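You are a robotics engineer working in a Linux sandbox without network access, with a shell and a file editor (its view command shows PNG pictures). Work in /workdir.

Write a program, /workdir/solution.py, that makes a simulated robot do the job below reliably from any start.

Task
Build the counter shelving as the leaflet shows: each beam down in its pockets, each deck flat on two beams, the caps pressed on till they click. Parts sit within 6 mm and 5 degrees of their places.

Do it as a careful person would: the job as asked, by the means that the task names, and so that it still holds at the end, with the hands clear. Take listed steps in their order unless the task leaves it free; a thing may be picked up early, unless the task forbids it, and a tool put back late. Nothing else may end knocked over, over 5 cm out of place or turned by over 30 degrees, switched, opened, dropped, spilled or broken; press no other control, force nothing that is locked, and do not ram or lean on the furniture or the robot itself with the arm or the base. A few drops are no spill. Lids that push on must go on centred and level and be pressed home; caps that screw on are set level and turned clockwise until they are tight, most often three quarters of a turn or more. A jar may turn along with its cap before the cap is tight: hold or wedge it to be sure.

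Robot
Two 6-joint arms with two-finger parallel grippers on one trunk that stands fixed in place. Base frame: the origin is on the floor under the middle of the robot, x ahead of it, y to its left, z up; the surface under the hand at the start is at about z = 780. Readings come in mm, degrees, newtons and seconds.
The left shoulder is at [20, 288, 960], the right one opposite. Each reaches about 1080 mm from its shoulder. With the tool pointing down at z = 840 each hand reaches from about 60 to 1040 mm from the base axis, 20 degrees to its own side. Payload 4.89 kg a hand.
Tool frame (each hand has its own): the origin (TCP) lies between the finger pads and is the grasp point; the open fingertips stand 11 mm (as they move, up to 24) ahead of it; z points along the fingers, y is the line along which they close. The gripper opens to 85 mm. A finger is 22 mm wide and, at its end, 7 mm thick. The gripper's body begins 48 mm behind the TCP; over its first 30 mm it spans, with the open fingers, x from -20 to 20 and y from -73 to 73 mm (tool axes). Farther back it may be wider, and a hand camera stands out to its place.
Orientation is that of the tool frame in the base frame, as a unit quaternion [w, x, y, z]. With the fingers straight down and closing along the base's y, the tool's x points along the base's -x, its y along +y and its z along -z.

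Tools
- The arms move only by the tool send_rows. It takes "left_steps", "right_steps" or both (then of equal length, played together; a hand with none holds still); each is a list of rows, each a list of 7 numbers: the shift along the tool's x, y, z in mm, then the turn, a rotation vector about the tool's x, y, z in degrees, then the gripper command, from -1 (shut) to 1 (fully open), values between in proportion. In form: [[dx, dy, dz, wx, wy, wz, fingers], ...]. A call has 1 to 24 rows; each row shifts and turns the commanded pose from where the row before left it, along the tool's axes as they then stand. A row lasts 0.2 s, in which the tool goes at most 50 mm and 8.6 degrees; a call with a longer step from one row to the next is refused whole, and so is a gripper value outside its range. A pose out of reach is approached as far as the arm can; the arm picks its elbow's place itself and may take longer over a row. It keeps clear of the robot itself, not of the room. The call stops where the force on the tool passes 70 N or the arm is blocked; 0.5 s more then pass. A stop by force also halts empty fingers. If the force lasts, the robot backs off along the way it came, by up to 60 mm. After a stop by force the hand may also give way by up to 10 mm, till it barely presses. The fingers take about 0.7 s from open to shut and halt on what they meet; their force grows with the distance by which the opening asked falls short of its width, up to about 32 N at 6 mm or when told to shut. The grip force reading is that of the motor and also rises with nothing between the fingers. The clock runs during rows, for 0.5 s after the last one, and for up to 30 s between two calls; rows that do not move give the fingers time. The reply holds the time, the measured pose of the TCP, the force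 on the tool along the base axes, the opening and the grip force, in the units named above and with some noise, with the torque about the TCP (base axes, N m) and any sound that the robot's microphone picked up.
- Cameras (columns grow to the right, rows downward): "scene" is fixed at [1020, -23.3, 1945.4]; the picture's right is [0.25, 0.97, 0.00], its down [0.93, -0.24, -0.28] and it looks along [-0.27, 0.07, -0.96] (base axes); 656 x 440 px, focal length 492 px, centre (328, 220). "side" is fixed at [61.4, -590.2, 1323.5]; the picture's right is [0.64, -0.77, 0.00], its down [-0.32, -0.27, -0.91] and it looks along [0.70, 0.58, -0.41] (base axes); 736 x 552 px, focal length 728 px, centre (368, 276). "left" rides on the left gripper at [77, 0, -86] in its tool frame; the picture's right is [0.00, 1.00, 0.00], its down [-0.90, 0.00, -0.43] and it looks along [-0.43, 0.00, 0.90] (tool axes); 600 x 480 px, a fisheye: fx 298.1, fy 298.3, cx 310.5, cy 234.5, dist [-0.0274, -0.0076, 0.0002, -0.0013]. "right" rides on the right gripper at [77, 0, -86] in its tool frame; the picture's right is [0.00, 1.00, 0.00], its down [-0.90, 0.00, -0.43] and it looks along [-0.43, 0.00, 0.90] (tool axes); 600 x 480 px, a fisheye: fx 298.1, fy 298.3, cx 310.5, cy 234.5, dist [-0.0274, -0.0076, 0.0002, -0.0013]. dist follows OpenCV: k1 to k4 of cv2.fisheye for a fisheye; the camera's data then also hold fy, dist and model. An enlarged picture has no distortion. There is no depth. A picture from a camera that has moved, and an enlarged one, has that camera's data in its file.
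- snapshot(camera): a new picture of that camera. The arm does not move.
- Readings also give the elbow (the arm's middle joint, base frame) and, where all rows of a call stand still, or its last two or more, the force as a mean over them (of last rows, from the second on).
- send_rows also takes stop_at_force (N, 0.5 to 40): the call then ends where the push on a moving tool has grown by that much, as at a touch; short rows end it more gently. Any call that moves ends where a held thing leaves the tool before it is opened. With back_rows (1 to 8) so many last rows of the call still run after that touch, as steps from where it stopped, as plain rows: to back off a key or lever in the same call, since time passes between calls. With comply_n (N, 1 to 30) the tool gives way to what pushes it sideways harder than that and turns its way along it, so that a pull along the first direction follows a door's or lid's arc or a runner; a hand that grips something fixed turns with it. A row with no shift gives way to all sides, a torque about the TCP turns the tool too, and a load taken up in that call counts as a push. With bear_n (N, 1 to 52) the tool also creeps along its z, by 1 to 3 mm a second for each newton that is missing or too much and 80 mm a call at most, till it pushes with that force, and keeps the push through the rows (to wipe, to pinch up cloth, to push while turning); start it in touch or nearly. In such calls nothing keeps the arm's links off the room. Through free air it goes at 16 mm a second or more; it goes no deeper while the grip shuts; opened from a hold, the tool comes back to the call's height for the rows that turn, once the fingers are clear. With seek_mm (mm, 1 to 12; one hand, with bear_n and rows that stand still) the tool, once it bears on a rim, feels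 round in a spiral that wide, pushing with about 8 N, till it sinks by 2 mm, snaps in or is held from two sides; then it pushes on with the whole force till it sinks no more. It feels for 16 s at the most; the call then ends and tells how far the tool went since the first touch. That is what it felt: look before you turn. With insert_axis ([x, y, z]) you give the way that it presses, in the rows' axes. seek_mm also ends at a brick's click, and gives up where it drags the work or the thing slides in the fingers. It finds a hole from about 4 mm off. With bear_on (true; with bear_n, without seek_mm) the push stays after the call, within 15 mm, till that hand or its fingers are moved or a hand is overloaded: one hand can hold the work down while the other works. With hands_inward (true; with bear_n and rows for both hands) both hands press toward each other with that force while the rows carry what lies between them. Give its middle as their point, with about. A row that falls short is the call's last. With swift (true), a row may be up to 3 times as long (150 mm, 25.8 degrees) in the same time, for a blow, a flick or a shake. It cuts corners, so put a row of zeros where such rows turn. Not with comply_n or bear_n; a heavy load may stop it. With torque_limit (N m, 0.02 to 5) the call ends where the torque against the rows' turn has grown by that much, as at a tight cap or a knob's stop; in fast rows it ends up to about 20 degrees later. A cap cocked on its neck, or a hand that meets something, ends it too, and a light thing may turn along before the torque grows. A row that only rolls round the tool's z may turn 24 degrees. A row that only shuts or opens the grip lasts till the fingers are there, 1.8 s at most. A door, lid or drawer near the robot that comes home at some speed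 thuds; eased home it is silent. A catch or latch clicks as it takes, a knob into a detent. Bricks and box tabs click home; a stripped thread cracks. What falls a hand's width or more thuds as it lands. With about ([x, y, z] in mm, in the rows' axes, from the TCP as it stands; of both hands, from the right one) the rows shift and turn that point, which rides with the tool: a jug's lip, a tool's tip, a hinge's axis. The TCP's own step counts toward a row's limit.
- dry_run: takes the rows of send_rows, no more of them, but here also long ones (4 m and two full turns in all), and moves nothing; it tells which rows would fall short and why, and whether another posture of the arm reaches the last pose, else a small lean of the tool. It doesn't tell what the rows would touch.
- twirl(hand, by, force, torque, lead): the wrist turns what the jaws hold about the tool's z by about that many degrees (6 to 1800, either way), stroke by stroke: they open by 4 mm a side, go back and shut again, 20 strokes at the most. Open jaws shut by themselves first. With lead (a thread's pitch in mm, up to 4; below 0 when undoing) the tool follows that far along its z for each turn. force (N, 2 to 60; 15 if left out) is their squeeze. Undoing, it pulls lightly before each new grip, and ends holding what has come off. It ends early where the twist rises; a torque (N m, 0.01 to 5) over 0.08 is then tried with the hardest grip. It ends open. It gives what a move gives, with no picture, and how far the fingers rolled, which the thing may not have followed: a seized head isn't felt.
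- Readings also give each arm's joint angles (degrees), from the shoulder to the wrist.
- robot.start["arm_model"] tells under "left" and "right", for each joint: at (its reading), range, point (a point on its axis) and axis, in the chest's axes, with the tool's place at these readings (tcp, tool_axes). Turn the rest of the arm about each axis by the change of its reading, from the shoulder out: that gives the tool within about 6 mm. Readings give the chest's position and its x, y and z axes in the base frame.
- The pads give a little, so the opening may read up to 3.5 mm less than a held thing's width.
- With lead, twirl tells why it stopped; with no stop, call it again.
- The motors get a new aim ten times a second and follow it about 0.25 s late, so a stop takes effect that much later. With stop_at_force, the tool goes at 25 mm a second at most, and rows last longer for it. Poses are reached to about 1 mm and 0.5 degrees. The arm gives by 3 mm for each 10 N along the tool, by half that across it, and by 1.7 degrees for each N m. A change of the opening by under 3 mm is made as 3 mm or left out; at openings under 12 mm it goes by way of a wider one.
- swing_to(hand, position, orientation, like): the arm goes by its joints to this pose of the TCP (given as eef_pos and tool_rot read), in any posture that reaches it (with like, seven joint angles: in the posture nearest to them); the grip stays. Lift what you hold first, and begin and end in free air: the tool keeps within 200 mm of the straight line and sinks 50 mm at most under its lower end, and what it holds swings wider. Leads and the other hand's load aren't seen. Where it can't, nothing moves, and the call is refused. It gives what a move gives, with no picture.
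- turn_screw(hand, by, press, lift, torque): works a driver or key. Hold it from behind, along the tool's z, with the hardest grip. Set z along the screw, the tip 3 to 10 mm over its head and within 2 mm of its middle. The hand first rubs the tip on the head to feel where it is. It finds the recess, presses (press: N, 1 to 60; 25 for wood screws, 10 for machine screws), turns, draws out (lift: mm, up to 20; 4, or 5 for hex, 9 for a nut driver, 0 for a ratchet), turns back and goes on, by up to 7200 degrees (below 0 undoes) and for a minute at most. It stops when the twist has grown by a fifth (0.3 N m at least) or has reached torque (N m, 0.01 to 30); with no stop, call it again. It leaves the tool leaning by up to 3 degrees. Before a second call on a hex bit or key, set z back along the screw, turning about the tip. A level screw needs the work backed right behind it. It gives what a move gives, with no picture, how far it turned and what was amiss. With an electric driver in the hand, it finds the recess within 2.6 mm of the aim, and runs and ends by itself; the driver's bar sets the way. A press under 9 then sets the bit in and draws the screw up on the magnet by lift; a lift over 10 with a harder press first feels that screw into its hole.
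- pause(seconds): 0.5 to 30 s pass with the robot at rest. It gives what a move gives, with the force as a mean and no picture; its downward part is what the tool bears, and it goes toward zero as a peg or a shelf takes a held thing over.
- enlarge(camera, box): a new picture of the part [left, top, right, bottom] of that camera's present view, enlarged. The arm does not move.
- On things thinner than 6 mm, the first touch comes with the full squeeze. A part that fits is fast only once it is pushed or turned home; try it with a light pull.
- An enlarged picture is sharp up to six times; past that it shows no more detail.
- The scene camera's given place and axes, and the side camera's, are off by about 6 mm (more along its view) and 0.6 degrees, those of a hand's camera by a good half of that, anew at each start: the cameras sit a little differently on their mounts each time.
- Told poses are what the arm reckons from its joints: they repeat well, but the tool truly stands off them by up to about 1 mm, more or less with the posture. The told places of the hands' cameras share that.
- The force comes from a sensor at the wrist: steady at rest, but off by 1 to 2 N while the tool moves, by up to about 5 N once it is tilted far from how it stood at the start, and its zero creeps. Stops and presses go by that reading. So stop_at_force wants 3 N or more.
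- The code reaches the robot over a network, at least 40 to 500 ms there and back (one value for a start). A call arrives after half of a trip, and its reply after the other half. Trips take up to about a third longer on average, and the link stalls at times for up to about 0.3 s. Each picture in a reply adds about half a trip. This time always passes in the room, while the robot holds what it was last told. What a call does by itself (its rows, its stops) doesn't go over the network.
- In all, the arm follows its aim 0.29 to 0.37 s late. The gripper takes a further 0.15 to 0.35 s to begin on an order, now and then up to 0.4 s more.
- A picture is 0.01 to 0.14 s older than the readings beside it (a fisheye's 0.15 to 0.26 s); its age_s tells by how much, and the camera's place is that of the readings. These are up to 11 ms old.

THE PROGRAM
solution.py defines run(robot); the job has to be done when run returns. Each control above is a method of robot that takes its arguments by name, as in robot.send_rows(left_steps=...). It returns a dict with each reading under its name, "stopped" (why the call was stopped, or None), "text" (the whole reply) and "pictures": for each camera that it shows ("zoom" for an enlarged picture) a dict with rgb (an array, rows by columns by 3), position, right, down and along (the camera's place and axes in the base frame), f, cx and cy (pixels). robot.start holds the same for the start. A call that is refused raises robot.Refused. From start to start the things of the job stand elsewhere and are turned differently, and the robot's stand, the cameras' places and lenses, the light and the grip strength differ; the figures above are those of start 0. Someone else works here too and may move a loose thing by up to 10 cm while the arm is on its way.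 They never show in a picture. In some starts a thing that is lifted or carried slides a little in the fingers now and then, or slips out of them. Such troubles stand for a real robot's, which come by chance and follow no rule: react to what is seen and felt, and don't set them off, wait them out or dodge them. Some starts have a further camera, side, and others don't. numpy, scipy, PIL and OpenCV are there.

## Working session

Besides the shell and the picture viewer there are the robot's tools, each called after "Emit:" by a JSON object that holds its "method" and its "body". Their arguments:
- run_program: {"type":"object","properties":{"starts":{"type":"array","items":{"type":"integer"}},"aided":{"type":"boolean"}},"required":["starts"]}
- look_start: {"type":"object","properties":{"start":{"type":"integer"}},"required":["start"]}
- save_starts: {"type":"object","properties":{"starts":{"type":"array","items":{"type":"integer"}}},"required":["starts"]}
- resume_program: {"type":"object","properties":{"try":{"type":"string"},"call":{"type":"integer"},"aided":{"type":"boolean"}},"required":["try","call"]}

Start 0 reads:
time_s: 0.0
left_eef_pos: [544.3, 133.6, 1148.6]
left_tool_rot: [0.0, 0.0, 1.0, 0.0]
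left_ft_force: [0.0, 0.0, 0.0]
left_wrist_torque: [0.0, 0.0, 0.0]
left_grip_width: 85.2
left_gripper_force: 0.0
left_joint angles: [16.8, 7.3, 0.0, 81.3, 88.7, 90.0, 16.8]
left_elbow: [110.1, 397.7, 1381.9]
right_eef_pos: [551.5, -318.9, 1141.7]
right_tool_rot: [0.0, 0.0, 1.0, 0.0]
right_ft_force: [0.0, 0.0, 0.0]
right_wrist_torque: [0.0, 0.0, 0.0]
right_grip_width: 85.2
right_gripper_force: 0.0
right_joint angles: [-3.8, -1.1, 0.0, 91.3, 90.2, 90.0, -3.8]
right_elbow: [51.8, -412.0, 1385.0]
chest position: [0.0, 0.0, 959.9]
chest axes: [[1.0, -0.0004, 0.0], [0.0004, 1.0, 0.0], [0.0, 0.0, 1.0]]
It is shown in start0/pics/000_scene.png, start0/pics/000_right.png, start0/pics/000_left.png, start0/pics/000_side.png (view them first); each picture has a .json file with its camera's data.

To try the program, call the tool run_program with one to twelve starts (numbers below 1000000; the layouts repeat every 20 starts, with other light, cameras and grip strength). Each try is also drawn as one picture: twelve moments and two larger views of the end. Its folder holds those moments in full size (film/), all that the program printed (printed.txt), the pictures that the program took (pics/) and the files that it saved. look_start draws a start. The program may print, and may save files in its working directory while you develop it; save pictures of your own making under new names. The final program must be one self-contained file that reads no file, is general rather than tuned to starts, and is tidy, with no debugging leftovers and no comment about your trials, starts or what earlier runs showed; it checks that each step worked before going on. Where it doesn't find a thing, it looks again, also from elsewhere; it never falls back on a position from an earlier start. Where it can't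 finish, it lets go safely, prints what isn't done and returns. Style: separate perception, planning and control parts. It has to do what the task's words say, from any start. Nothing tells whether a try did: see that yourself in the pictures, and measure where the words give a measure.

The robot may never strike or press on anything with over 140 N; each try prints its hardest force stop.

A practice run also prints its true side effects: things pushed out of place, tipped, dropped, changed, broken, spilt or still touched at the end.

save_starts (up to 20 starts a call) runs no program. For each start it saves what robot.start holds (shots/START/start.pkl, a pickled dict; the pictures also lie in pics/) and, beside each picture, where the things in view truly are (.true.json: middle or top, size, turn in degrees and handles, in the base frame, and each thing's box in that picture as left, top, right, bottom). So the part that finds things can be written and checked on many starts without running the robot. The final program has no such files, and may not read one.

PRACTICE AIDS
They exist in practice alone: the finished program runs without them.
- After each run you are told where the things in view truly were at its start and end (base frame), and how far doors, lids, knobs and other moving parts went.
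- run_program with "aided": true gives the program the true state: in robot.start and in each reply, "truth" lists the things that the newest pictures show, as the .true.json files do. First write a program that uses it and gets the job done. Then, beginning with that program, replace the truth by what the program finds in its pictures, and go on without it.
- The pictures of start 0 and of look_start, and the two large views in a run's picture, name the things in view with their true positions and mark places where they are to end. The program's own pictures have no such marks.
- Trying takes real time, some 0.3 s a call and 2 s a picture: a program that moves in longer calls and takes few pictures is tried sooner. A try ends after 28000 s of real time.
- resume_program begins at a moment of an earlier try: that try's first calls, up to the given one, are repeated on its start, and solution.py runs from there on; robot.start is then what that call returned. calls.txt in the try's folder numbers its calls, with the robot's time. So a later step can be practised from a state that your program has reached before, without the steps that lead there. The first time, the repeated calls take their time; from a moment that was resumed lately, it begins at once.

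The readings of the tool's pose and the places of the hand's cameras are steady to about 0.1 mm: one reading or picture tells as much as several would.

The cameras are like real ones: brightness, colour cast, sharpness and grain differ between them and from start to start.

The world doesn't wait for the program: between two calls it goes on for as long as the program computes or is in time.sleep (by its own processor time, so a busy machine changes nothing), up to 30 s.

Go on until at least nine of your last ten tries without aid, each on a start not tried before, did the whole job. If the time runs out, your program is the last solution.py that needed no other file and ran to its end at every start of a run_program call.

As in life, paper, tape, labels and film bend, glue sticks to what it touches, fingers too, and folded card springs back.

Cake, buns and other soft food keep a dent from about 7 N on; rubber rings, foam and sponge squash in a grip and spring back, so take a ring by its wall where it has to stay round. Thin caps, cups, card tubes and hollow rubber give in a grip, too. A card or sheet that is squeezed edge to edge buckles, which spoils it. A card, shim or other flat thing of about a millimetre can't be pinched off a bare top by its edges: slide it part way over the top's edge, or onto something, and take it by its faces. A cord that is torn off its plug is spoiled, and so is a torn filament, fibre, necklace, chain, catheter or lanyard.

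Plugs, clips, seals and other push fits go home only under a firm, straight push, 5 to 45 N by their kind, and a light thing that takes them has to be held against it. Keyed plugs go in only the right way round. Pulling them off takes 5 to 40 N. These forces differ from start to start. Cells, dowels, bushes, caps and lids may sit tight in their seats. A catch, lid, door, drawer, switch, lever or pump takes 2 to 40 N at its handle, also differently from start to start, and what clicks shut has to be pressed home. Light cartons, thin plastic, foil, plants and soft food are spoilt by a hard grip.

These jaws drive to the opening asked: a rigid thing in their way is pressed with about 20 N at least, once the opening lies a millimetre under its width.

```bash
cd /workdir; ls -laR . | head -60; cat start0/pics/*.json; nproc; free -g; python3 -V; python3 -c "import cv2, scipy, numpy; print(cv2.__version__, scipy.__version__, numpy.__version__)"
```

```text
.:
total 16
drwxr-xr-x  4 agent agent 4096 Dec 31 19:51 .
drwxr-xr-x 22 root  root  4096 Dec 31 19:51 ..
drwxr-xr-x  2 agent agent 4096 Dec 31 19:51 pics
drwxr-xr-x  3 agent agent 4096 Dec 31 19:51 start0

./pics:
total 8
drwxr-xr-x 2 agent agent 4096 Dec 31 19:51 .
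drwxr-xr-x 4 agent agent 4096 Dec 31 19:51 ..

./start0:
total 12
drwxr-xr-x 3 agent agent 4096 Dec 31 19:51 .
drwxr-xr-x 4 agent agent 4096 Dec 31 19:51 ..
drwxr-xr-x 2 agent agent 4096 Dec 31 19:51 pics

./start0/pics:
total 1780
drwxr-xr-x 2 agent agent   4096 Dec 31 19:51 .
drwxr-xr-x 3 agent agent   4096 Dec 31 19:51 ..
-rw-r--r-- 1 agent agent    272 Jan  1  1970 000_left.json
-rw-r--r-- 1 agent agent 369712 Jan  1  1970 000_left.png
-rw-r--r-- 1 agent agent    270 Jan  1  1970 000_right.json
-rw-r--r-- 1 agent agent 369876 Jan  1  1970 000_right.png
-rw-r--r-- 1 agent agent    195 Jan  1  1970 000_scene.json
-rw-r--r-- 1 agent agent 399842 Jan  1  1970 000_scene.png
-rw-r--r-- 1 agent agent    195 Jan  1  1970 000_side.json
-rw-r--r-- 1 agent agent 650695 Jan  1  1970 000_side.png
{"position": [467.4, 133.1, 1234.9], "right": [0.0022, 1.0, 0.0005], "down": [0.9029, -0.0022, 0.4299], "along": [0.4299, -0.0006, -0.9029], "f": 298.1, "cx": 310.5, "cy": 234.5, "fy": 298.3, "dist": [-0.0274, -0.0076, 0.0002, -0.0013], "model": "fisheye", "age_s": 0.227}{"position": [475.0, -319.5, 1227.6], "right": [0.0022, 1.0, 0.0011], "down": [0.9028, -0.0024, 0.4301], "along": [0.4301, -0.0, -0.9028], "f": 298.1, "cx": 310.5, "cy": 234.5, "fy": 298.3, "dist": [-0.0274, -0.0076, 0.0002, -0.0013], "model": "fisheye", "age_s": 0.257}{"position": [1020.0, -23.3, 1945.4], "right": [0.2546, 0.967, 0.0], "down": [0.9289, -0.2446, -0.2782], "along": [-0.2691, 0.0708, -0.9605], "f": 491.9, "cx": 328.0, "cy": 220.0, "age_s": 0.058}{"position": [61.4, -590.2, 1323.5], "right": [0.6412, -0.7674, 0.0], "down": [-0.3185, -0.2661, -0.9098], "along": [0.6982, 0.5833, -0.415], "f": 728.2, "cx": 368.0, "cy": 276.0, "age_s": 0.088}2
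               total        used        free      shared  buff/cache   available
Mem:               3           0           3           0           0           3
Swap:              0           0           0
Python 3.13.15
4.12.0 1.16.1 2.3.5
```

View /workdir/start0/pics/000_scene.png

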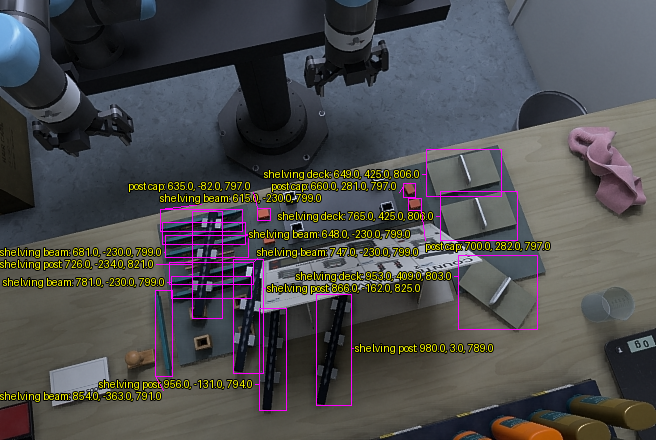

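View /workdir/start0/pics/000_side.png

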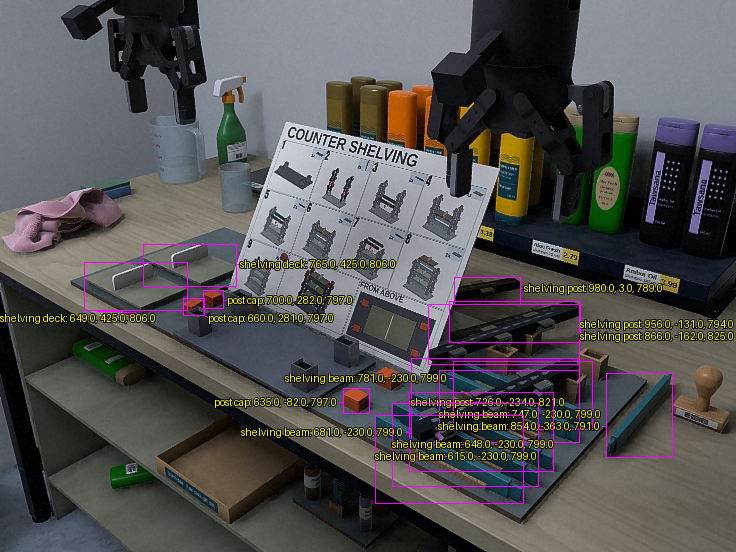

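View /workdir/start0/pics/000_left.png

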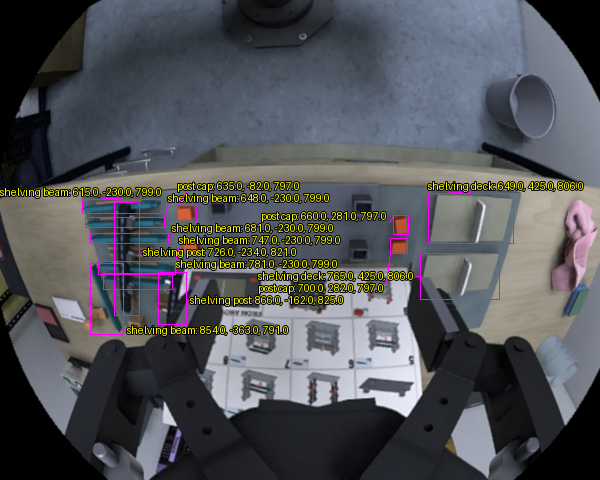

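View /workdir/start0/pics/000_right.png

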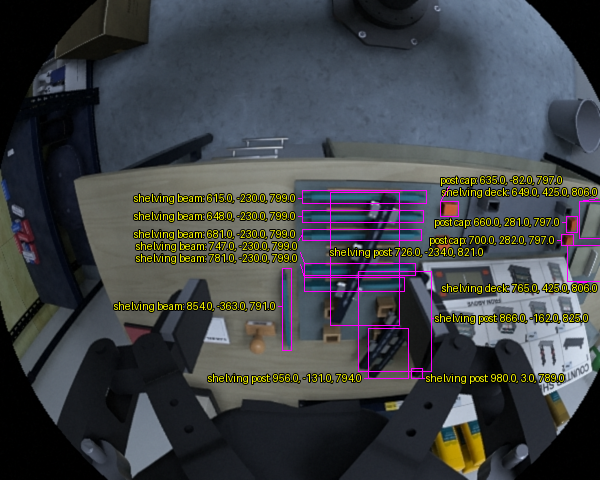

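Emit:
{"method": "save_starts", "body": {"starts": [0,1,2,3,4,5,6,7,8,9,10,11,12,13,14,15,16,17,18,19]}}

```text
shots/0: start.pkl, pics/000_scene.true.json, pics/000_right.true.json, pics/000_left.true.json, pics/000_side.true.json
shots/1: start.pkl, pics/000_scene.true.json, pics/000_right.true.json, pics/000_left.true.json, pics/000_side.true.json
shots/2: start.pkl, pics/000_scene.true.json, pics/000_right.true.json, pics/000_left.true.json, pics/000_side.true.json
shots/3: start.pkl, pics/000_scene.true.json, pics/000_right.true.json, pics/000_left.true.json, pics/000_side.true.json
shots/4: start.pkl, pics/000_scene.true.json, pics/000_right.true.json, pics/000_left.true.json, pics/000_side.true.json
shots/5: start.pkl, pics/000_scene.true.json, pics/000_right.true.json, pics/000_left.true.json, pics/000_side.true.json
shots/6: start.pkl, pics/000_scene.true.json, pics/000_right.true.json, pics/000_left.true.json, pics/000_side.true.json
shots/7: start.pkl, pics/000_scene.true.json, pics/000_right.true.json, pics/000_left.true.json, pics/000_side.true.json
shots/8: start.pkl, pics/000_scene.true.json, pics/000_right.true.json, pics/000_left.true.json, pics/000_side.true.json
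shots/9: start.pkl, pics/000_scene.true.json, pics/000_right.true.json, pics/000_left.true.json, pics/000_side.true.json
shots/10: start.pkl, pics/000_scene.true.json, pics/000_right.true.json, pics/000_left.true.json, pics/000_side.true.json
shots/11: start.pkl, pics/000_scene.true.json, pics/000_right.true.json, pics/000_left.true.json, pics/000_side.true.json
shots/12: start.pkl, pics/000_scene.true.json, pics/000_right.true.json, pics/000_left.true.json, pics/000_side.true.json
shots/13: start.pkl, pics/000_scene.true.json, pics/000_right.true.json, pics/000_left.true.json, pics/000_side.true.json
shots/14: start.pkl, pics/000_scene.true.json, pics/000_right.true.json, pics/000_left.true.json, pics/000_side.true.json
shots/15: start.pkl, pics/000_scene.true.json, pics/000_right.true.json, pics/000_left.true.json, pics/000_side.true.json
shots/16: start.pkl, pics/000_scene.true.json, pics/000_right.true.json, pics/000_left.true.json, pics/000_side.true.json
shots/17: start.pkl, pics/000_scene.true.json, pics/000_right.true.json, pics/000_left.true.json, pics/000_side.true.json
shots/18: start.pkl, pics/000_scene.true.json, pics/000_right.true.json, pics/000_left.true.json, pics/000_side.true.json
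shots/19: start.pkl, pics/000_scene.true.json, pics/000_right.true.json, pics/000_left.true.json, pics/000_side.true.json
```

```bash
cd /workdir; ls shots/0 shots/0/pics; cat shots/0/pics/000_scene.true.json; echo; python3 -c "
import pickle
d=pickle.load(open('shots/0/start.pkl','rb'))
for k,v in d.items():
    if k=='pictures':
        for c,p in v.items(): print(c,{a:(b.shape if a=='rgb' else b) for a,b in p.items()})
    else: print(k,v)
"
```

```text
shots/0:
pics
start.pkl

shots/0/pics:
000_left.json
000_left.png
000_left.true.json
000_right.json
000_right.png
000_right.true.json
000_scene.json
000_scene.png
000_scene.true.json
000_side.json
000_side.png
000_side.true.json
{"time_s": 0.0, "things": [{"name": "shelving post", "centre": [956.0, -131.0, 794.0], "size": [44.0, 14.0, 250.0], "yaw": -108.0, "tilt": 87, "foot_top_z": [780.0, 808.0], "box": [259, 308, 286, 410]}, {"name": "shelving post", "centre": [980.0, 3.0, 789.0], "size": [44.0, 14.0, 250.0], "yaw": -117.0, "tilt": 89, "foot_top_z": [780.0, 799.0], "box": [316, 294, 351, 405]}, {"name": "shelving post", "centre": [726.0, -234.0, 821.0], "size": [44.0, 14.0, 250.0], "yaw": 72.0, "tilt": 92, "foot_top_z": [810.0, 833.0], "box": [192, 211, 222, 318]}, {"name": "shelving post", "centre": [866.0, -162.0, 825.0], "size": [44.0, 14.0, 250.0], "yaw": 68.0, "tilt": 92, "foot_top_z": [810.0, 840.0], "box": [233, 259, 263, 373]}, {"name": "shelving beam", "centre": [781.0, -230.0, 799.0], "size": [197.0, 8.0, 22.0], "yaw": -90.0, "tilt": 0, "foot_top_z": [788.0, 810.0], "box": [171, 276, 251, 298]}, {"name": "shelving beam", "centre": [747.0, -230.0, 799.0], "size": [197.0, 8.0, 22.0], "yaw": -90.0, "tilt": 0, "foot_top_z": [788.0, 810.0], "box": [169, 262, 253, 284]}, {"name": "shelving beam", "centre": [854.0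, -363.0, 791.0], "size": [197.0, 8.0, 22.0], "yaw": 0.0, "tilt": 0, "foot_top_z": [780.0, 802.0], "box": [155, 290, 172, 376]}, {"name": "shelving beam", "centre": [681.0, -230.0, 799.0], "size": [197.0, 8.0, 22.0], "yaw": -90.0, "tilt": 0, "foot_top_z": [788.0, 810.0], "box": [165, 235, 248, 257]}, {"name": "shelving beam", "centre": [648.0, -230.0, 799.0], "size": [197.0, 8.0, 22.0], "yaw": -90.0, "tilt": 0, "foot_top_z": [788.0, 810.0], "box": [162, 222, 245, 244]}, {"name": "shelving beam", "centre": [615.0, -230.0, 799.0], "size": [197.0, 8.0, 22.0], "yaw": -90.0, "tilt": 0, "foot_top_z": [788.0, 810.0], "box": [160, 209, 242, 231]}, {"name": "shelving deck", "centre": [649.0, 425.0, 806.0], "size": [168.0, 88.0, 37.0], "yaw": -90.0, "tilt": 0, "foot_top_z": [788.0, 825.0], "box": [426, 149, 501, 196]}, {"name": "shelving deck", "centre": [765.0, 425.0, 806.0], "size": [168.0, 88.0, 37.0], "yaw": -90.0, "tilt": 0, "foot_top_z": [788.0, 825.0], "box": [440, 191, 517, 240]}, {"name": "shelving deck", "centre": [953.0, 409.0, 803.0], "size": [168.0, 88.0, 37.0], "yaw": -142.0, "tilt": 4, "foot_top_z": [779.0, 826.0], "box": [458, 255, 537, 329]}, {"name": "post cap", "centre": [660.0, 281.0, 797.0], "size": [26.0, 20.0, 18.0], "yaw": 12.0, "tilt": 0, "foot_top_z": [788.0, 806.0], "box": [403, 183, 415, 197]}, {"name": "post cap", "centre": [700.0, 282.0, 797.0], "size": [26.0, 20.0, 18.0], "yaw": -90.0, "tilt": 0, "foot_top_z": [788.0, 806.0], "box": [408, 198, 421, 210]}, {"name": "post cap", "centre": [635.0, -82.0, 797.0], "size": [26.0, 20.0, 18.0], "yaw": -90.0, "tilt": 0, "foot_top_z": [788.0, 806.0], "box": [257, 208, 270, 220]}]}
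stopped None
text time_s: 0.0
left_eef_pos: [544.3, 133.6, 1148.6]
left_tool_rot: [0.0, 0.0, 1.0, 0.0]
left_ft_force: [0.0, 0.0, 0.0]
left_wrist_torque: [0.0, 0.0, 0.0]
left_grip_width: 85.2
left_gripper_force: 0.0
left_joint angles: [16.8, 7.3, 0.0, 81.3, 88.7, 90.0, 16.8]
left_elbow: [110.1, 397.7, 1381.9]
right_eef_pos: [551.5, -318.9, 1141.7]
right_tool_rot: [0.0, 0.0, 1.0, 0.0]
right_ft_force: [0.0, 0.0, 0.0]
right_wrist_torque: [0.0, 0.0, 0.0]
right_grip_width: 85.2
right_gripper_force: 0.0
right_joint angles: [-3.8, -1.1, 0.0, 91.3, 90.2, 90.0, -3.8]
right_elbow: [51.8, -412.0, 1385.0]
chest position: [0.0, 0.0, 959.9]
chest axes: [[1.0, -0.0004, 0.0], [0.0004, 1.0, 0.0], [0.0, 0.0, 1.0]]
time_s 0.0
left_eef_pos [544.3, 133.6, 1148.6]
left_tool_rot [0.0, 0.0, 1.0, 0.0]
left_ft_force [0.0, 0.0, 0.0]
left_wrist_torque [0.0, 0.0, 0.0]
left_grip_width 85.2
left_gripper_force 0.0
left_joint angles [16.8, 7.3, 0.0, 81.3, 88.7, 90.0, 16.8]
left_elbow [110.1, 397.7, 1381.9]
right_eef_pos [551.5, -318.9, 1141.7]
right_tool_rot [0.0, 0.0, 1.0, 0.0]
right_ft_force [0.0, 0.0, 0.0]
right_wrist_torque [0.0, 0.0, 0.0]
right_grip_width 85.2
right_gripper_force 0.0
right_joint angles [-3.8, -1.1, 0.0, 91.3, 90.2, 90.0, -3.8]
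right_elbow [51.8, -412.0, 1385.0]
chest position [0.0, 0.0, 959.9]
chest axes [[1.0, -0.0004, 0.0], [0.0004, 1.0, 0.0], [0.0, 0.0, 1.0]]
scene {'position': array([1020. ,  -23.3, 1945.4]), 'right': array([0.2546, 0.967 , 0.    ]), 'down': array([ 0.9289, -0.2446, -0.2782]), 'along': array([-0.2691,  0.0708, -0.9605]), 'f': 491.9, 'cx': 328.0, 'cy': 220.0, 'age_s': 0.058, 'rgb': (440, 656, 3)}
right {'position': array([ 475. , -319.5, 1227.6]), 'right': array([0.0022, 1.    , 0.0011]), 'down': array([ 0.9028, -0.0024,  0.4301]), 'along': array([ 0.4301, -0.    , -0.9028]), 'f': 298.1, 'cx': 310.5, 'cy': 234.5, 'fy': 298.3, 'dist': array([-0.0274, -0.0076,  0.0002, -0.0013]), 'model': 'fisheye', 'age_s': 0.257, 'rgb': (480, 600, 3)}
left {'position': array([ 467.4,  133.1, 1234.9]), 'right': array([2.2e-03, 1.0e+00, 5.0e-04]), 'down': array([ 0.9029, -0.0022,  0.4299]), 'along': array([ 4.299e-01, -6.000e-04, -9.029e-01]), 'f': 298.1, 'cx': 310.5, 'cy': 234.5, 'fy': 298.3, 'dist': array([-0.0274, -0.0076,  0.0002, -0.0013]), 'model': 'fisheye', 'age_s': 0.227, 'rgb': (480, 600, 3)}
side {'position': array([  61.4, -590.2, 1323.5]), 'right': array([ 0.6412, -0.7674,  0.    ]), 'down': array([-0.3185, -0.2661, -0.9098]), 'along': array([ 0.6982,  0.5833, -0.415 ]), 'f': 728.2, 'cx': 368.0, 'cy': 276.0, 'age_s': 0.088, 'rgb': (552, 736, 3)}
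arm_model {'left': {'at': [16.79, 7.35, 0.0, 81.33, 88.69, 89.97, 16.78], 'range': [[-170.0, 170.0], [-95.0, 112.0], [0.0, 0.0], [2.0, 164.0], [-66.0, 273.0], [-170.0, 170.0], [-175.0, 175.0]], 'point': [[60.0, 420.0, 0.0], [20.1, 287.9, 0.0], [20.1, 287.9, 0.0], [110.0, 397.6, 421.5], [485.2, 284.4, 430.5], [448.5, 162.8, 430.5], [544.2, 133.8, 330.5]], 'axis': [[0.0, 0.0, -1.0], [0.2889, 0.9573, 0.0], [0.0, 0.0, 0.0], [0.2889, 0.9573, 0.0], [-0.2889, -0.9573, 0.0], [0.9573, -0.2889, 0.0001], [0.0, 0.0005, 1.0]], 'slides': [False, False, False, False, False, False, False], 'tcp': [544.2, 133.8, 188.5], 'tool_axes': [[-1.0, 0.0003, 0.0], [0.0003, 1.0, -0.0005], [0.0, -0.0005, -1.0]]}, 'right': {'at': [-3.83, -1.1, 0.0, 91.29, 90.19, 90.0, -3.81], 'range': [[-170.0, 170.0], [-95.0, 112.0], [0.0, 0.0], [2.0, 164.0], [-66.0, 273.0], [-170.0, 170.0], [-175.0, 175.0]], 'point': [[60.0, -420.0, 0.0], [69.2, -282.3, 0.0], [69.2, -282.3, 0.0], [52.3, -412.5, 424.9], [443.4, -438.7, 423.7], [451.9, -311.9, 423.7], [551.7, -318.6, 323.7]], 'axis': [[0.0, 0.0, 1.0], [0.0668, 0.9978, 0.0], [0.0, 0.0, 0.0], [0.0668, 0.9978, 0.0], [-0.0668, -0.9978, 0.0], [-0.9978, 0.0668, -0.0002], [0.0002, 0.0, -1.0]], 'slides': [False, False, False, False, False, False, False], 'tcp': [551.7, -318.6, 181.6], 'tool_axes': [[-1.0, 0.0004, -0.0002], [0.0004, 1.0, 0.0], [0.0002, 0.0, -1.0]]}}
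```

View /workdir/shots/0/pics/000_side.png

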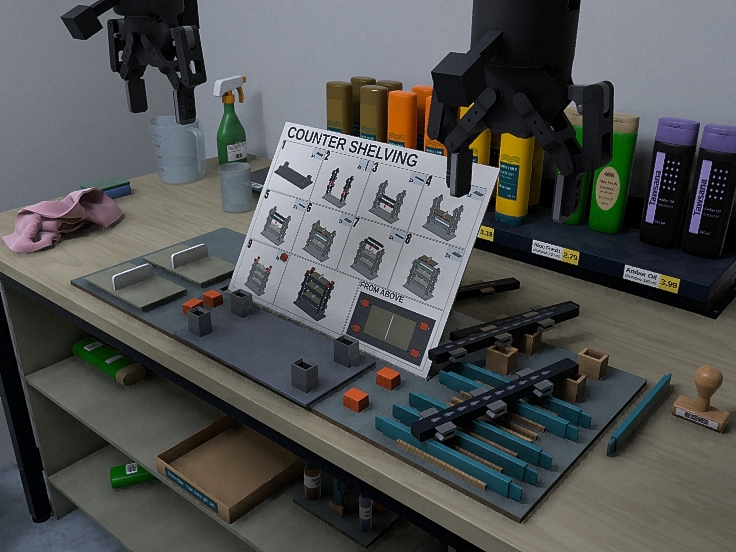

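```bash
cd /workdir; mkdir -p tmp; cat > tmp/mont.py <<'E'
import sys,cv2,numpy as np,os
def mont(files,out,cols=2,scale=1.0,labels=None):
    ims=[]
    for i,f in enumerate(files):
        im=cv2.imread(f) if isinstance(f,str) and os.path.exists(f) else (f if not isinstance(f,str) else np.zeros((100,100,3),np.uint8))
        if scale!=1: im=cv2.resize(im,None,fx=scale,fy=scale,interpolation=cv2.INTER_AREA if scale<1 else cv2.INTER_CUBIC)
        im=im.copy()
        cv2.putText(im,str(labels[i]) if labels else str(f)[-30:],(5,18),cv2.FONT_HERSHEY_SIMPLEX,0.55,(0,255,255),2)
        ims.append(im)
    h=max(i.shape[0] for i in ims);w=max(i.shape[1] for i in ims)
    rows=(len(ims)+cols-1)//cols
    M=np.zeros((rows*h,cols*w,3),np.uint8)
    for k,im in enumerate(ims):
        M[k//cols*h:k//cols*h+im.shape[0],k%cols*w:k%cols*w+im.shape[1]]=im
    cv2.imwrite(out,M)
if __name__=='__main__':
    mont(sys.argv[4:],sys.argv[1],int(sys.argv[2]),float(sys.argv[3]))
E
python3 tmp/mont.py tmp/m1.png 2 1 shots/{1,2,3,4,5,6}/pics/000_side.png
python3 tmp/mont.py tmp/m2.png 3 1 shots/{1,2,3,4,5,6,7,8,9}/pics/000_scene.png
python3 - <<'E'
import json,glob
for s in range(20):
    th={}
    for f in glob.glob(f'/workdir/shots/{s}/pics/*.true.json'):
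        for t in json.load(open(f))['things']:
            th[(t['name'],tuple(t['centre']))]=t
    print('start',s, len(th))
    if s<4:
      for k in sorted(th):
        t=th[k]; print('  ',{a:b for a,b in t.items() if a!='box'})
E
```

```text
start 0 16
   {'name': 'post cap', 'centre': [635.0, -82.0, 797.0], 'size': [26.0, 20.0, 18.0], 'yaw': -90.0, 'tilt': 0, 'foot_top_z': [788.0, 806.0]}
   {'name': 'post cap', 'centre': [660.0, 281.0, 797.0], 'size': [26.0, 20.0, 18.0], 'yaw': 12.0, 'tilt': 0, 'foot_top_z': [788.0, 806.0]}
   {'name': 'post cap', 'centre': [700.0, 282.0, 797.0], 'size': [26.0, 20.0, 18.0], 'yaw': -90.0, 'tilt': 0, 'foot_top_z': [788.0, 806.0]}
   {'name': 'shelving beam', 'centre': [615.0, -230.0, 799.0], 'size': [197.0, 8.0, 22.0], 'yaw': -90.0, 'tilt': 0, 'foot_top_z': [788.0, 810.0]}
   {'name': 'shelving beam', 'centre': [648.0, -230.0, 799.0], 'size': [197.0, 8.0, 22.0], 'yaw': -90.0, 'tilt': 0, 'foot_top_z': [788.0, 810.0]}
   {'name': 'shelving beam', 'centre': [681.0, -230.0, 799.0], 'size': [197.0, 8.0, 22.0], 'yaw': -90.0, 'tilt': 0, 'foot_top_z': [788.0, 810.0]}
   {'name': 'shelving beam', 'centre': [747.0, -230.0, 799.0], 'size': [197.0, 8.0, 22.0], 'yaw': -90.0, 'tilt': 0, 'foot_top_z': [788.0, 810.0]}
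   {'name': 'shelving beam', 'centre': [781.0, -230.0, 799.0], 'size': [197.0, 8.0, 22.0], 'yaw': -90.0, 'tilt': 0, 'foot_top_z': [788.0, 810.0]}
   {'name': 'shelving beam', 'centre': [854.0, -363.0, 791.0], 'size': [197.0, 8.0, 22.0], 'yaw': 0.0, 'tilt': 0, 'foot_top_z': [780.0, 802.0]}
   {'name': 'shelving deck', 'centre': [649.0, 425.0, 806.0], 'size': [168.0, 88.0, 37.0], 'yaw': -90.0, 'tilt': 0, 'foot_top_z': [788.0, 825.0]}
   {'name': 'shelving deck', 'centre': [765.0, 425.0, 806.0], 'size': [168.0, 88.0, 37.0], 'yaw': -90.0, 'tilt': 0, 'foot_top_z': [788.0, 825.0]}
   {'name': 'shelving deck', 'centre': [953.0, 409.0, 803.0], 'size': [168.0, 88.0, 37.0], 'yaw': -142.0, 'tilt': 4, 'foot_top_z': [779.0, 826.0]}
   {'name': 'shelving post', 'centre': [726.0, -234.0, 821.0], 'size': [44.0, 14.0, 250.0], 'yaw': 72.0, 'tilt': 92, 'foot_top_z': [810.0, 833.0]}
   {'name': 'shelving post', 'centre': [866.0, -162.0, 825.0], 'size': [44.0, 14.0, 250.0], 'yaw': 68.0, 'tilt': 92, 'foot_top_z': [810.0, 840.0]}
   {'name': 'shelving post', 'centre': [956.0, -131.0, 794.0], 'size': [44.0, 14.0, 250.0], 'yaw': -108.0, 'tilt': 87, 'foot_top_z': [780.0, 808.0]}
   {'name': 'shelving post', 'centre': [980.0, 3.0, 789.0], 'size': [44.0, 14.0, 250.0], 'yaw': -117.0, 'tilt': 89, 'foot_top_z': [780.0, 799.0]}
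start 1 16
   {'name': 'post cap', 'centre': [583.0, 212.0, 793.0], 'size': [26.0, 20.0, 18.0], 'yaw': 6.0, 'tilt': 22, 'foot_top_z': [780.0, 806.0]}
   {'name': 'post cap', 'centre': [634.0, -132.0, 797.0], 'size': [26.0, 20.0, 18.0], 'yaw': -90.0, 'tilt': 0, 'foot_top_z': [788.0, 806.0]}
   {'name': 'post cap', 'centre': [687.0, 253.0, 797.0], 'size': [26.0, 20.0, 18.0], 'yaw': -152.0, 'tilt': 0, 'foot_top_z': [788.0, 806.0]}
   {'name': 'shelving beam', 'centre': [598.0, -319.0, 799.0], 'size': [197.0, 8.0, 22.0], 'yaw': -81.0, 'tilt': 0, 'foot_top_z': [788.0, 810.0]}
   {'name': 'shelving beam', 'centre': [648.0, -280.0, 799.0], 'size': [197.0, 8.0, 22.0], 'yaw': -90.0, 'tilt': 0, 'foot_top_z': [788.0, 810.0]}
   {'name': 'shelving beam', 'centre': [681.0, -280.0, 799.0], 'size': [197.0, 8.0, 22.0], 'yaw': -90.0, 'tilt': 0, 'foot_top_z': [788.0, 810.0]}
   {'name': 'shelving beam', 'centre': [714.0, -280.0, 799.0], 'size': [197.0, 8.0, 22.0], 'yaw': -90.0, 'tilt': 0, 'foot_top_z': [788.0, 810.0]}
   {'name': 'shelving beam', 'centre': [748.0, -279.0, 799.0], 'size': [197.0, 8.0, 22.0], 'yaw': -90.0, 'tilt': 0, 'foot_top_z': [788.0, 810.0]}
   {'name': 'shelving beam', 'centre': [781.0, -279.0, 799.0], 'size': [197.0, 8.0, 22.0], 'yaw': -90.0, 'tilt': 0, 'foot_top_z': [788.0, 810.0]}
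   {'name': 'shelving deck', 'centre': [622.0, 366.0, 806.0], 'size': [168.0, 88.0, 37.0], 'yaw': 88.0, 'tilt': 0, 'foot_top_z': [788.0, 825.0]}
   {'name': 'shelving deck', 'centre': [761.0, 376.0, 806.0], 'size': [168.0, 88.0, 37.0], 'yaw': -90.0, 'tilt': 0, 'foot_top_z': [788.0, 825.0]}
   {'name': 'shelving deck', 'centre': [889.0, 386.0, 806.0], 'size': [168.0, 88.0, 37.0], 'yaw': -114.0, 'tilt': 0, 'foot_top_z': [788.0, 825.0]}
   {'name': 'shelving post', 'centre': [766.0, -180.0, 816.0], 'size': [44.0, 14.0, 250.0], 'yaw': 43.0, 'tilt': 97, 'foot_top_z': [793.0, 840.0]}
   {'name': 'shelving post', 'centre': [857.0, -544.0, 802.0], 'size': [44.0, 14.0, 250.0], 'yaw': 77.0, 'tilt': 90, 'foot_top_z': [780.0, 824.0]}
   {'name': 'shelving post', 'centre': [964.0, -234.0, 790.0], 'size': [44.0, 14.0, 250.0], 'yaw': 173.0, 'tilt': 90, 'foot_top_z': [779.0, 801.0]}
   {'name': 'shelving post', 'centre': [1010.0, -113.0, 787.0], 'size': [44.0, 14.0, 250.0], 'yaw': -175.0, 'tilt': 90, 'foot_top_z': [780.0, 794.0]}
start 2 16
   {'name': 'post cap', 'centre': [578.0, 275.0, 789.0], 'size': [26.0, 20.0, 18.0], 'yaw': -76.0, 'tilt': 0, 'foot_top_z': [780.0, 798.0]}
   {'name': 'post cap', 'centre': [608.0, 227.0, 797.0], 'size': [26.0, 20.0, 18.0], 'yaw': -82.0, 'tilt': 0, 'foot_top_z': [788.0, 806.0]}
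   {'name': 'post cap', 'centre': [634.0, -132.0, 797.0], 'size': [26.0, 20.0, 18.0], 'yaw': -90.0, 'tilt': 0, 'foot_top_z': [788.0, 806.0]}
   {'name': 'shelving beam', 'centre': [615.0, -280.0, 799.0], 'size': [197.0, 8.0, 22.0], 'yaw': -90.0, 'tilt': 0, 'foot_top_z': [788.0, 810.0]}
   {'name': 'shelving beam', 'centre': [648.0, -280.0, 799.0], 'size': [197.0, 8.0, 22.0], 'yaw': -90.0, 'tilt': 0, 'foot_top_z': [788.0, 810.0]}
   {'name': 'shelving beam', 'centre': [681.0, -280.0, 799.0], 'size': [197.0, 8.0, 22.0], 'yaw': -90.0, 'tilt': 0, 'foot_top_z': [788.0, 810.0]}
   {'name': 'shelving beam', 'centre': [714.0, -280.0, 799.0], 'size': [197.0, 8.0, 22.0], 'yaw': -90.0, 'tilt': 0, 'foot_top_z': [788.0, 810.0]}
   {'name': 'shelving beam', 'centre': [747.0, -280.0, 799.0], 'size': [197.0, 8.0, 22.0], 'yaw': -90.0, 'tilt': 0, 'foot_top_z': [788.0, 810.0]}
   {'name': 'shelving beam', 'centre': [776.0, -280.0, 801.0], 'size': [197.0, 8.0, 22.0], 'yaw': -90.0, 'tilt': 27, 'foot_top_z': [789.0, 812.0]}
   {'name': 'shelving deck', 'centre': [647.0, 375.0, 806.0], 'size': [168.0, 88.0, 37.0], 'yaw': -90.0, 'tilt': 0, 'foot_top_z': [788.0, 825.0]}
   {'name': 'shelving deck', 'centre': [761.0, 376.0, 806.0], 'size': [168.0, 88.0, 37.0], 'yaw': -90.0, 'tilt': 0, 'foot_top_z': [788.0, 825.0]}
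   {'name': 'shelving deck', 'centre': [933.0, 428.0, 803.0], 'size': [168.0, 88.0, 37.0], 'yaw': 128.0, 'tilt': 4, 'foot_top_z': [779.0, 828.0]}
   {'name': 'shelving post', 'centre': [834.0, -299.0, 823.0], 'size': [44.0, 14.0, 250.0], 'yaw': -97.0, 'tilt': 91, 'foot_top_z': [808.0, 838.0]}
   {'name': 'shelving post', 'centre': [836.0, -358.0, 913.0], 'size': [44.0, 14.0, 250.0], 'yaw': -38.0, 'tilt': 0, 'foot_top_z': [788.0, 1038.0]}
   {'name': 'shelving post', 'centre': [976.0, -246.0, 793.0], 'size': [44.0, 14.0, 250.0], 'yaw': -78.0, 'tilt': 87, 'foot_top_z': [780.0, 806.0]}
   {'name': 'shelving post', 'centre': [1002.0, -65.0, 787.0], 'size': [44.0, 14.0, 250.0], 'yaw': 17.0, 'tilt': 90, 'foot_top_z': [780.0, 794.0]}
start 3 16
   {'name': 'post cap', 'centre': [586.0, 374.0, 794.0], 'size': [26.0, 20.0, 18.0], 'yaw': -1.0, 'tilt': 26, 'foot_top_z': [780.0, 807.0]}
   {'name': 'post cap', 'centre': [605.0, 291.0, 797.0], 'size': [26.0, 20.0, 18.0], 'yaw': -7.0, 'tilt': 0, 'foot_top_z': [788.0, 806.0]}
   {'name': 'post cap', 'centre': [635.0, -82.0, 797.0], 'size': [26.0, 20.0, 18.0], 'yaw': -90.0, 'tilt': 0, 'foot_top_z': [788.0, 806.0]}
   {'name': 'shelving beam', 'centre': [578.0, -218.0, 791.0], 'size': [197.0, 8.0, 22.0], 'yaw': -86.0, 'tilt': 0, 'foot_top_z': [780.0, 802.0]}
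   {'name': 'shelving beam', 'centre': [616.0, -230.0, 799.0], 'size': [197.0, 8.0, 22.0], 'yaw': -90.0, 'tilt': 0, 'foot_top_z': [788.0, 810.0]}
   {'name': 'shelving beam', 'centre': [682.0, -230.0, 799.0], 'size': [197.0, 8.0, 22.0], 'yaw': -90.0, 'tilt': 0, 'foot_top_z': [788.0, 810.0]}
   {'name': 'shelving beam', 'centre': [715.0, -230.0, 799.0], 'size': [197.0, 8.0, 22.0], 'yaw': -90.0, 'tilt': 0, 'foot_top_z': [788.0, 810.0]}
   {'name': 'shelving beam', 'centre': [747.0, -230.0, 799.0], 'size': [197.0, 8.0, 22.0], 'yaw': -90.0, 'tilt': 0, 'foot_top_z': [788.0, 810.0]}
   {'name': 'shelving beam', 'centre': [781.0, -230.0, 799.0], 'size': [197.0, 8.0, 22.0], 'yaw': -90.0, 'tilt': 0, 'foot_top_z': [788.0, 810.0]}
   {'name': 'shelving deck', 'centre': [638.0, 520.0, 803.0], 'size': [168.0, 88.0, 37.0], 'yaw': -96.0, 'tilt': 4, 'foot_top_z': [779.0, 826.0]}
   {'name': 'shelving deck', 'centre': [762.0, 425.0, 806.0], 'size': [168.0, 88.0, 37.0], 'yaw': -90.0, 'tilt': 0, 'foot_top_z': [788.0, 825.0]}
   {'name': 'shelving deck', 'centre': [962.0, 453.0, 803.0], 'size': [168.0, 88.0, 37.0], 'yaw': -169.0, 'tilt': 4, 'foot_top_z': [779.0, 826.0]}
   {'name': 'shelving post', 'centre': [894.0, -333.0, 913.0], 'size': [44.0, 14.0, 250.0], 'yaw': 173.0, 'tilt': 0, 'foot_top_z': [788.0, 1038.0]}
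   {'name': 'shelving post', 'centre': [900.0, -268.0, 825.0], 'size': [44.0, 14.0, 250.0], 'yaw': 96.0, 'tilt': 90, 'foot_top_z': [818.0, 832.0]}
   {'name': 'shelving post', 'centre': [959.0, -197.0, 790.0], 'size': [44.0, 14.0, 250.0], 'yaw': -177.0, 'tilt': 90, 'foot_top_z': [779.0, 801.0]}
   {'name': 'shelving post', 'centre': [1002.0, -123.0, 787.0], 'size': [44.0, 14.0, 250.0], 'yaw': 17.0, 'tilt': 90, 'foot_top_z': [780.0, 794.0]}
start 4 16
start 5 16
start 6 16
start 7 16
start 8 16
start 9 16
start 10 16
start 11 16
start 12 16
start 13 16
start 14 16
start 15 16
start 16 16
start 17 16
start 18 16
start 19 16
```

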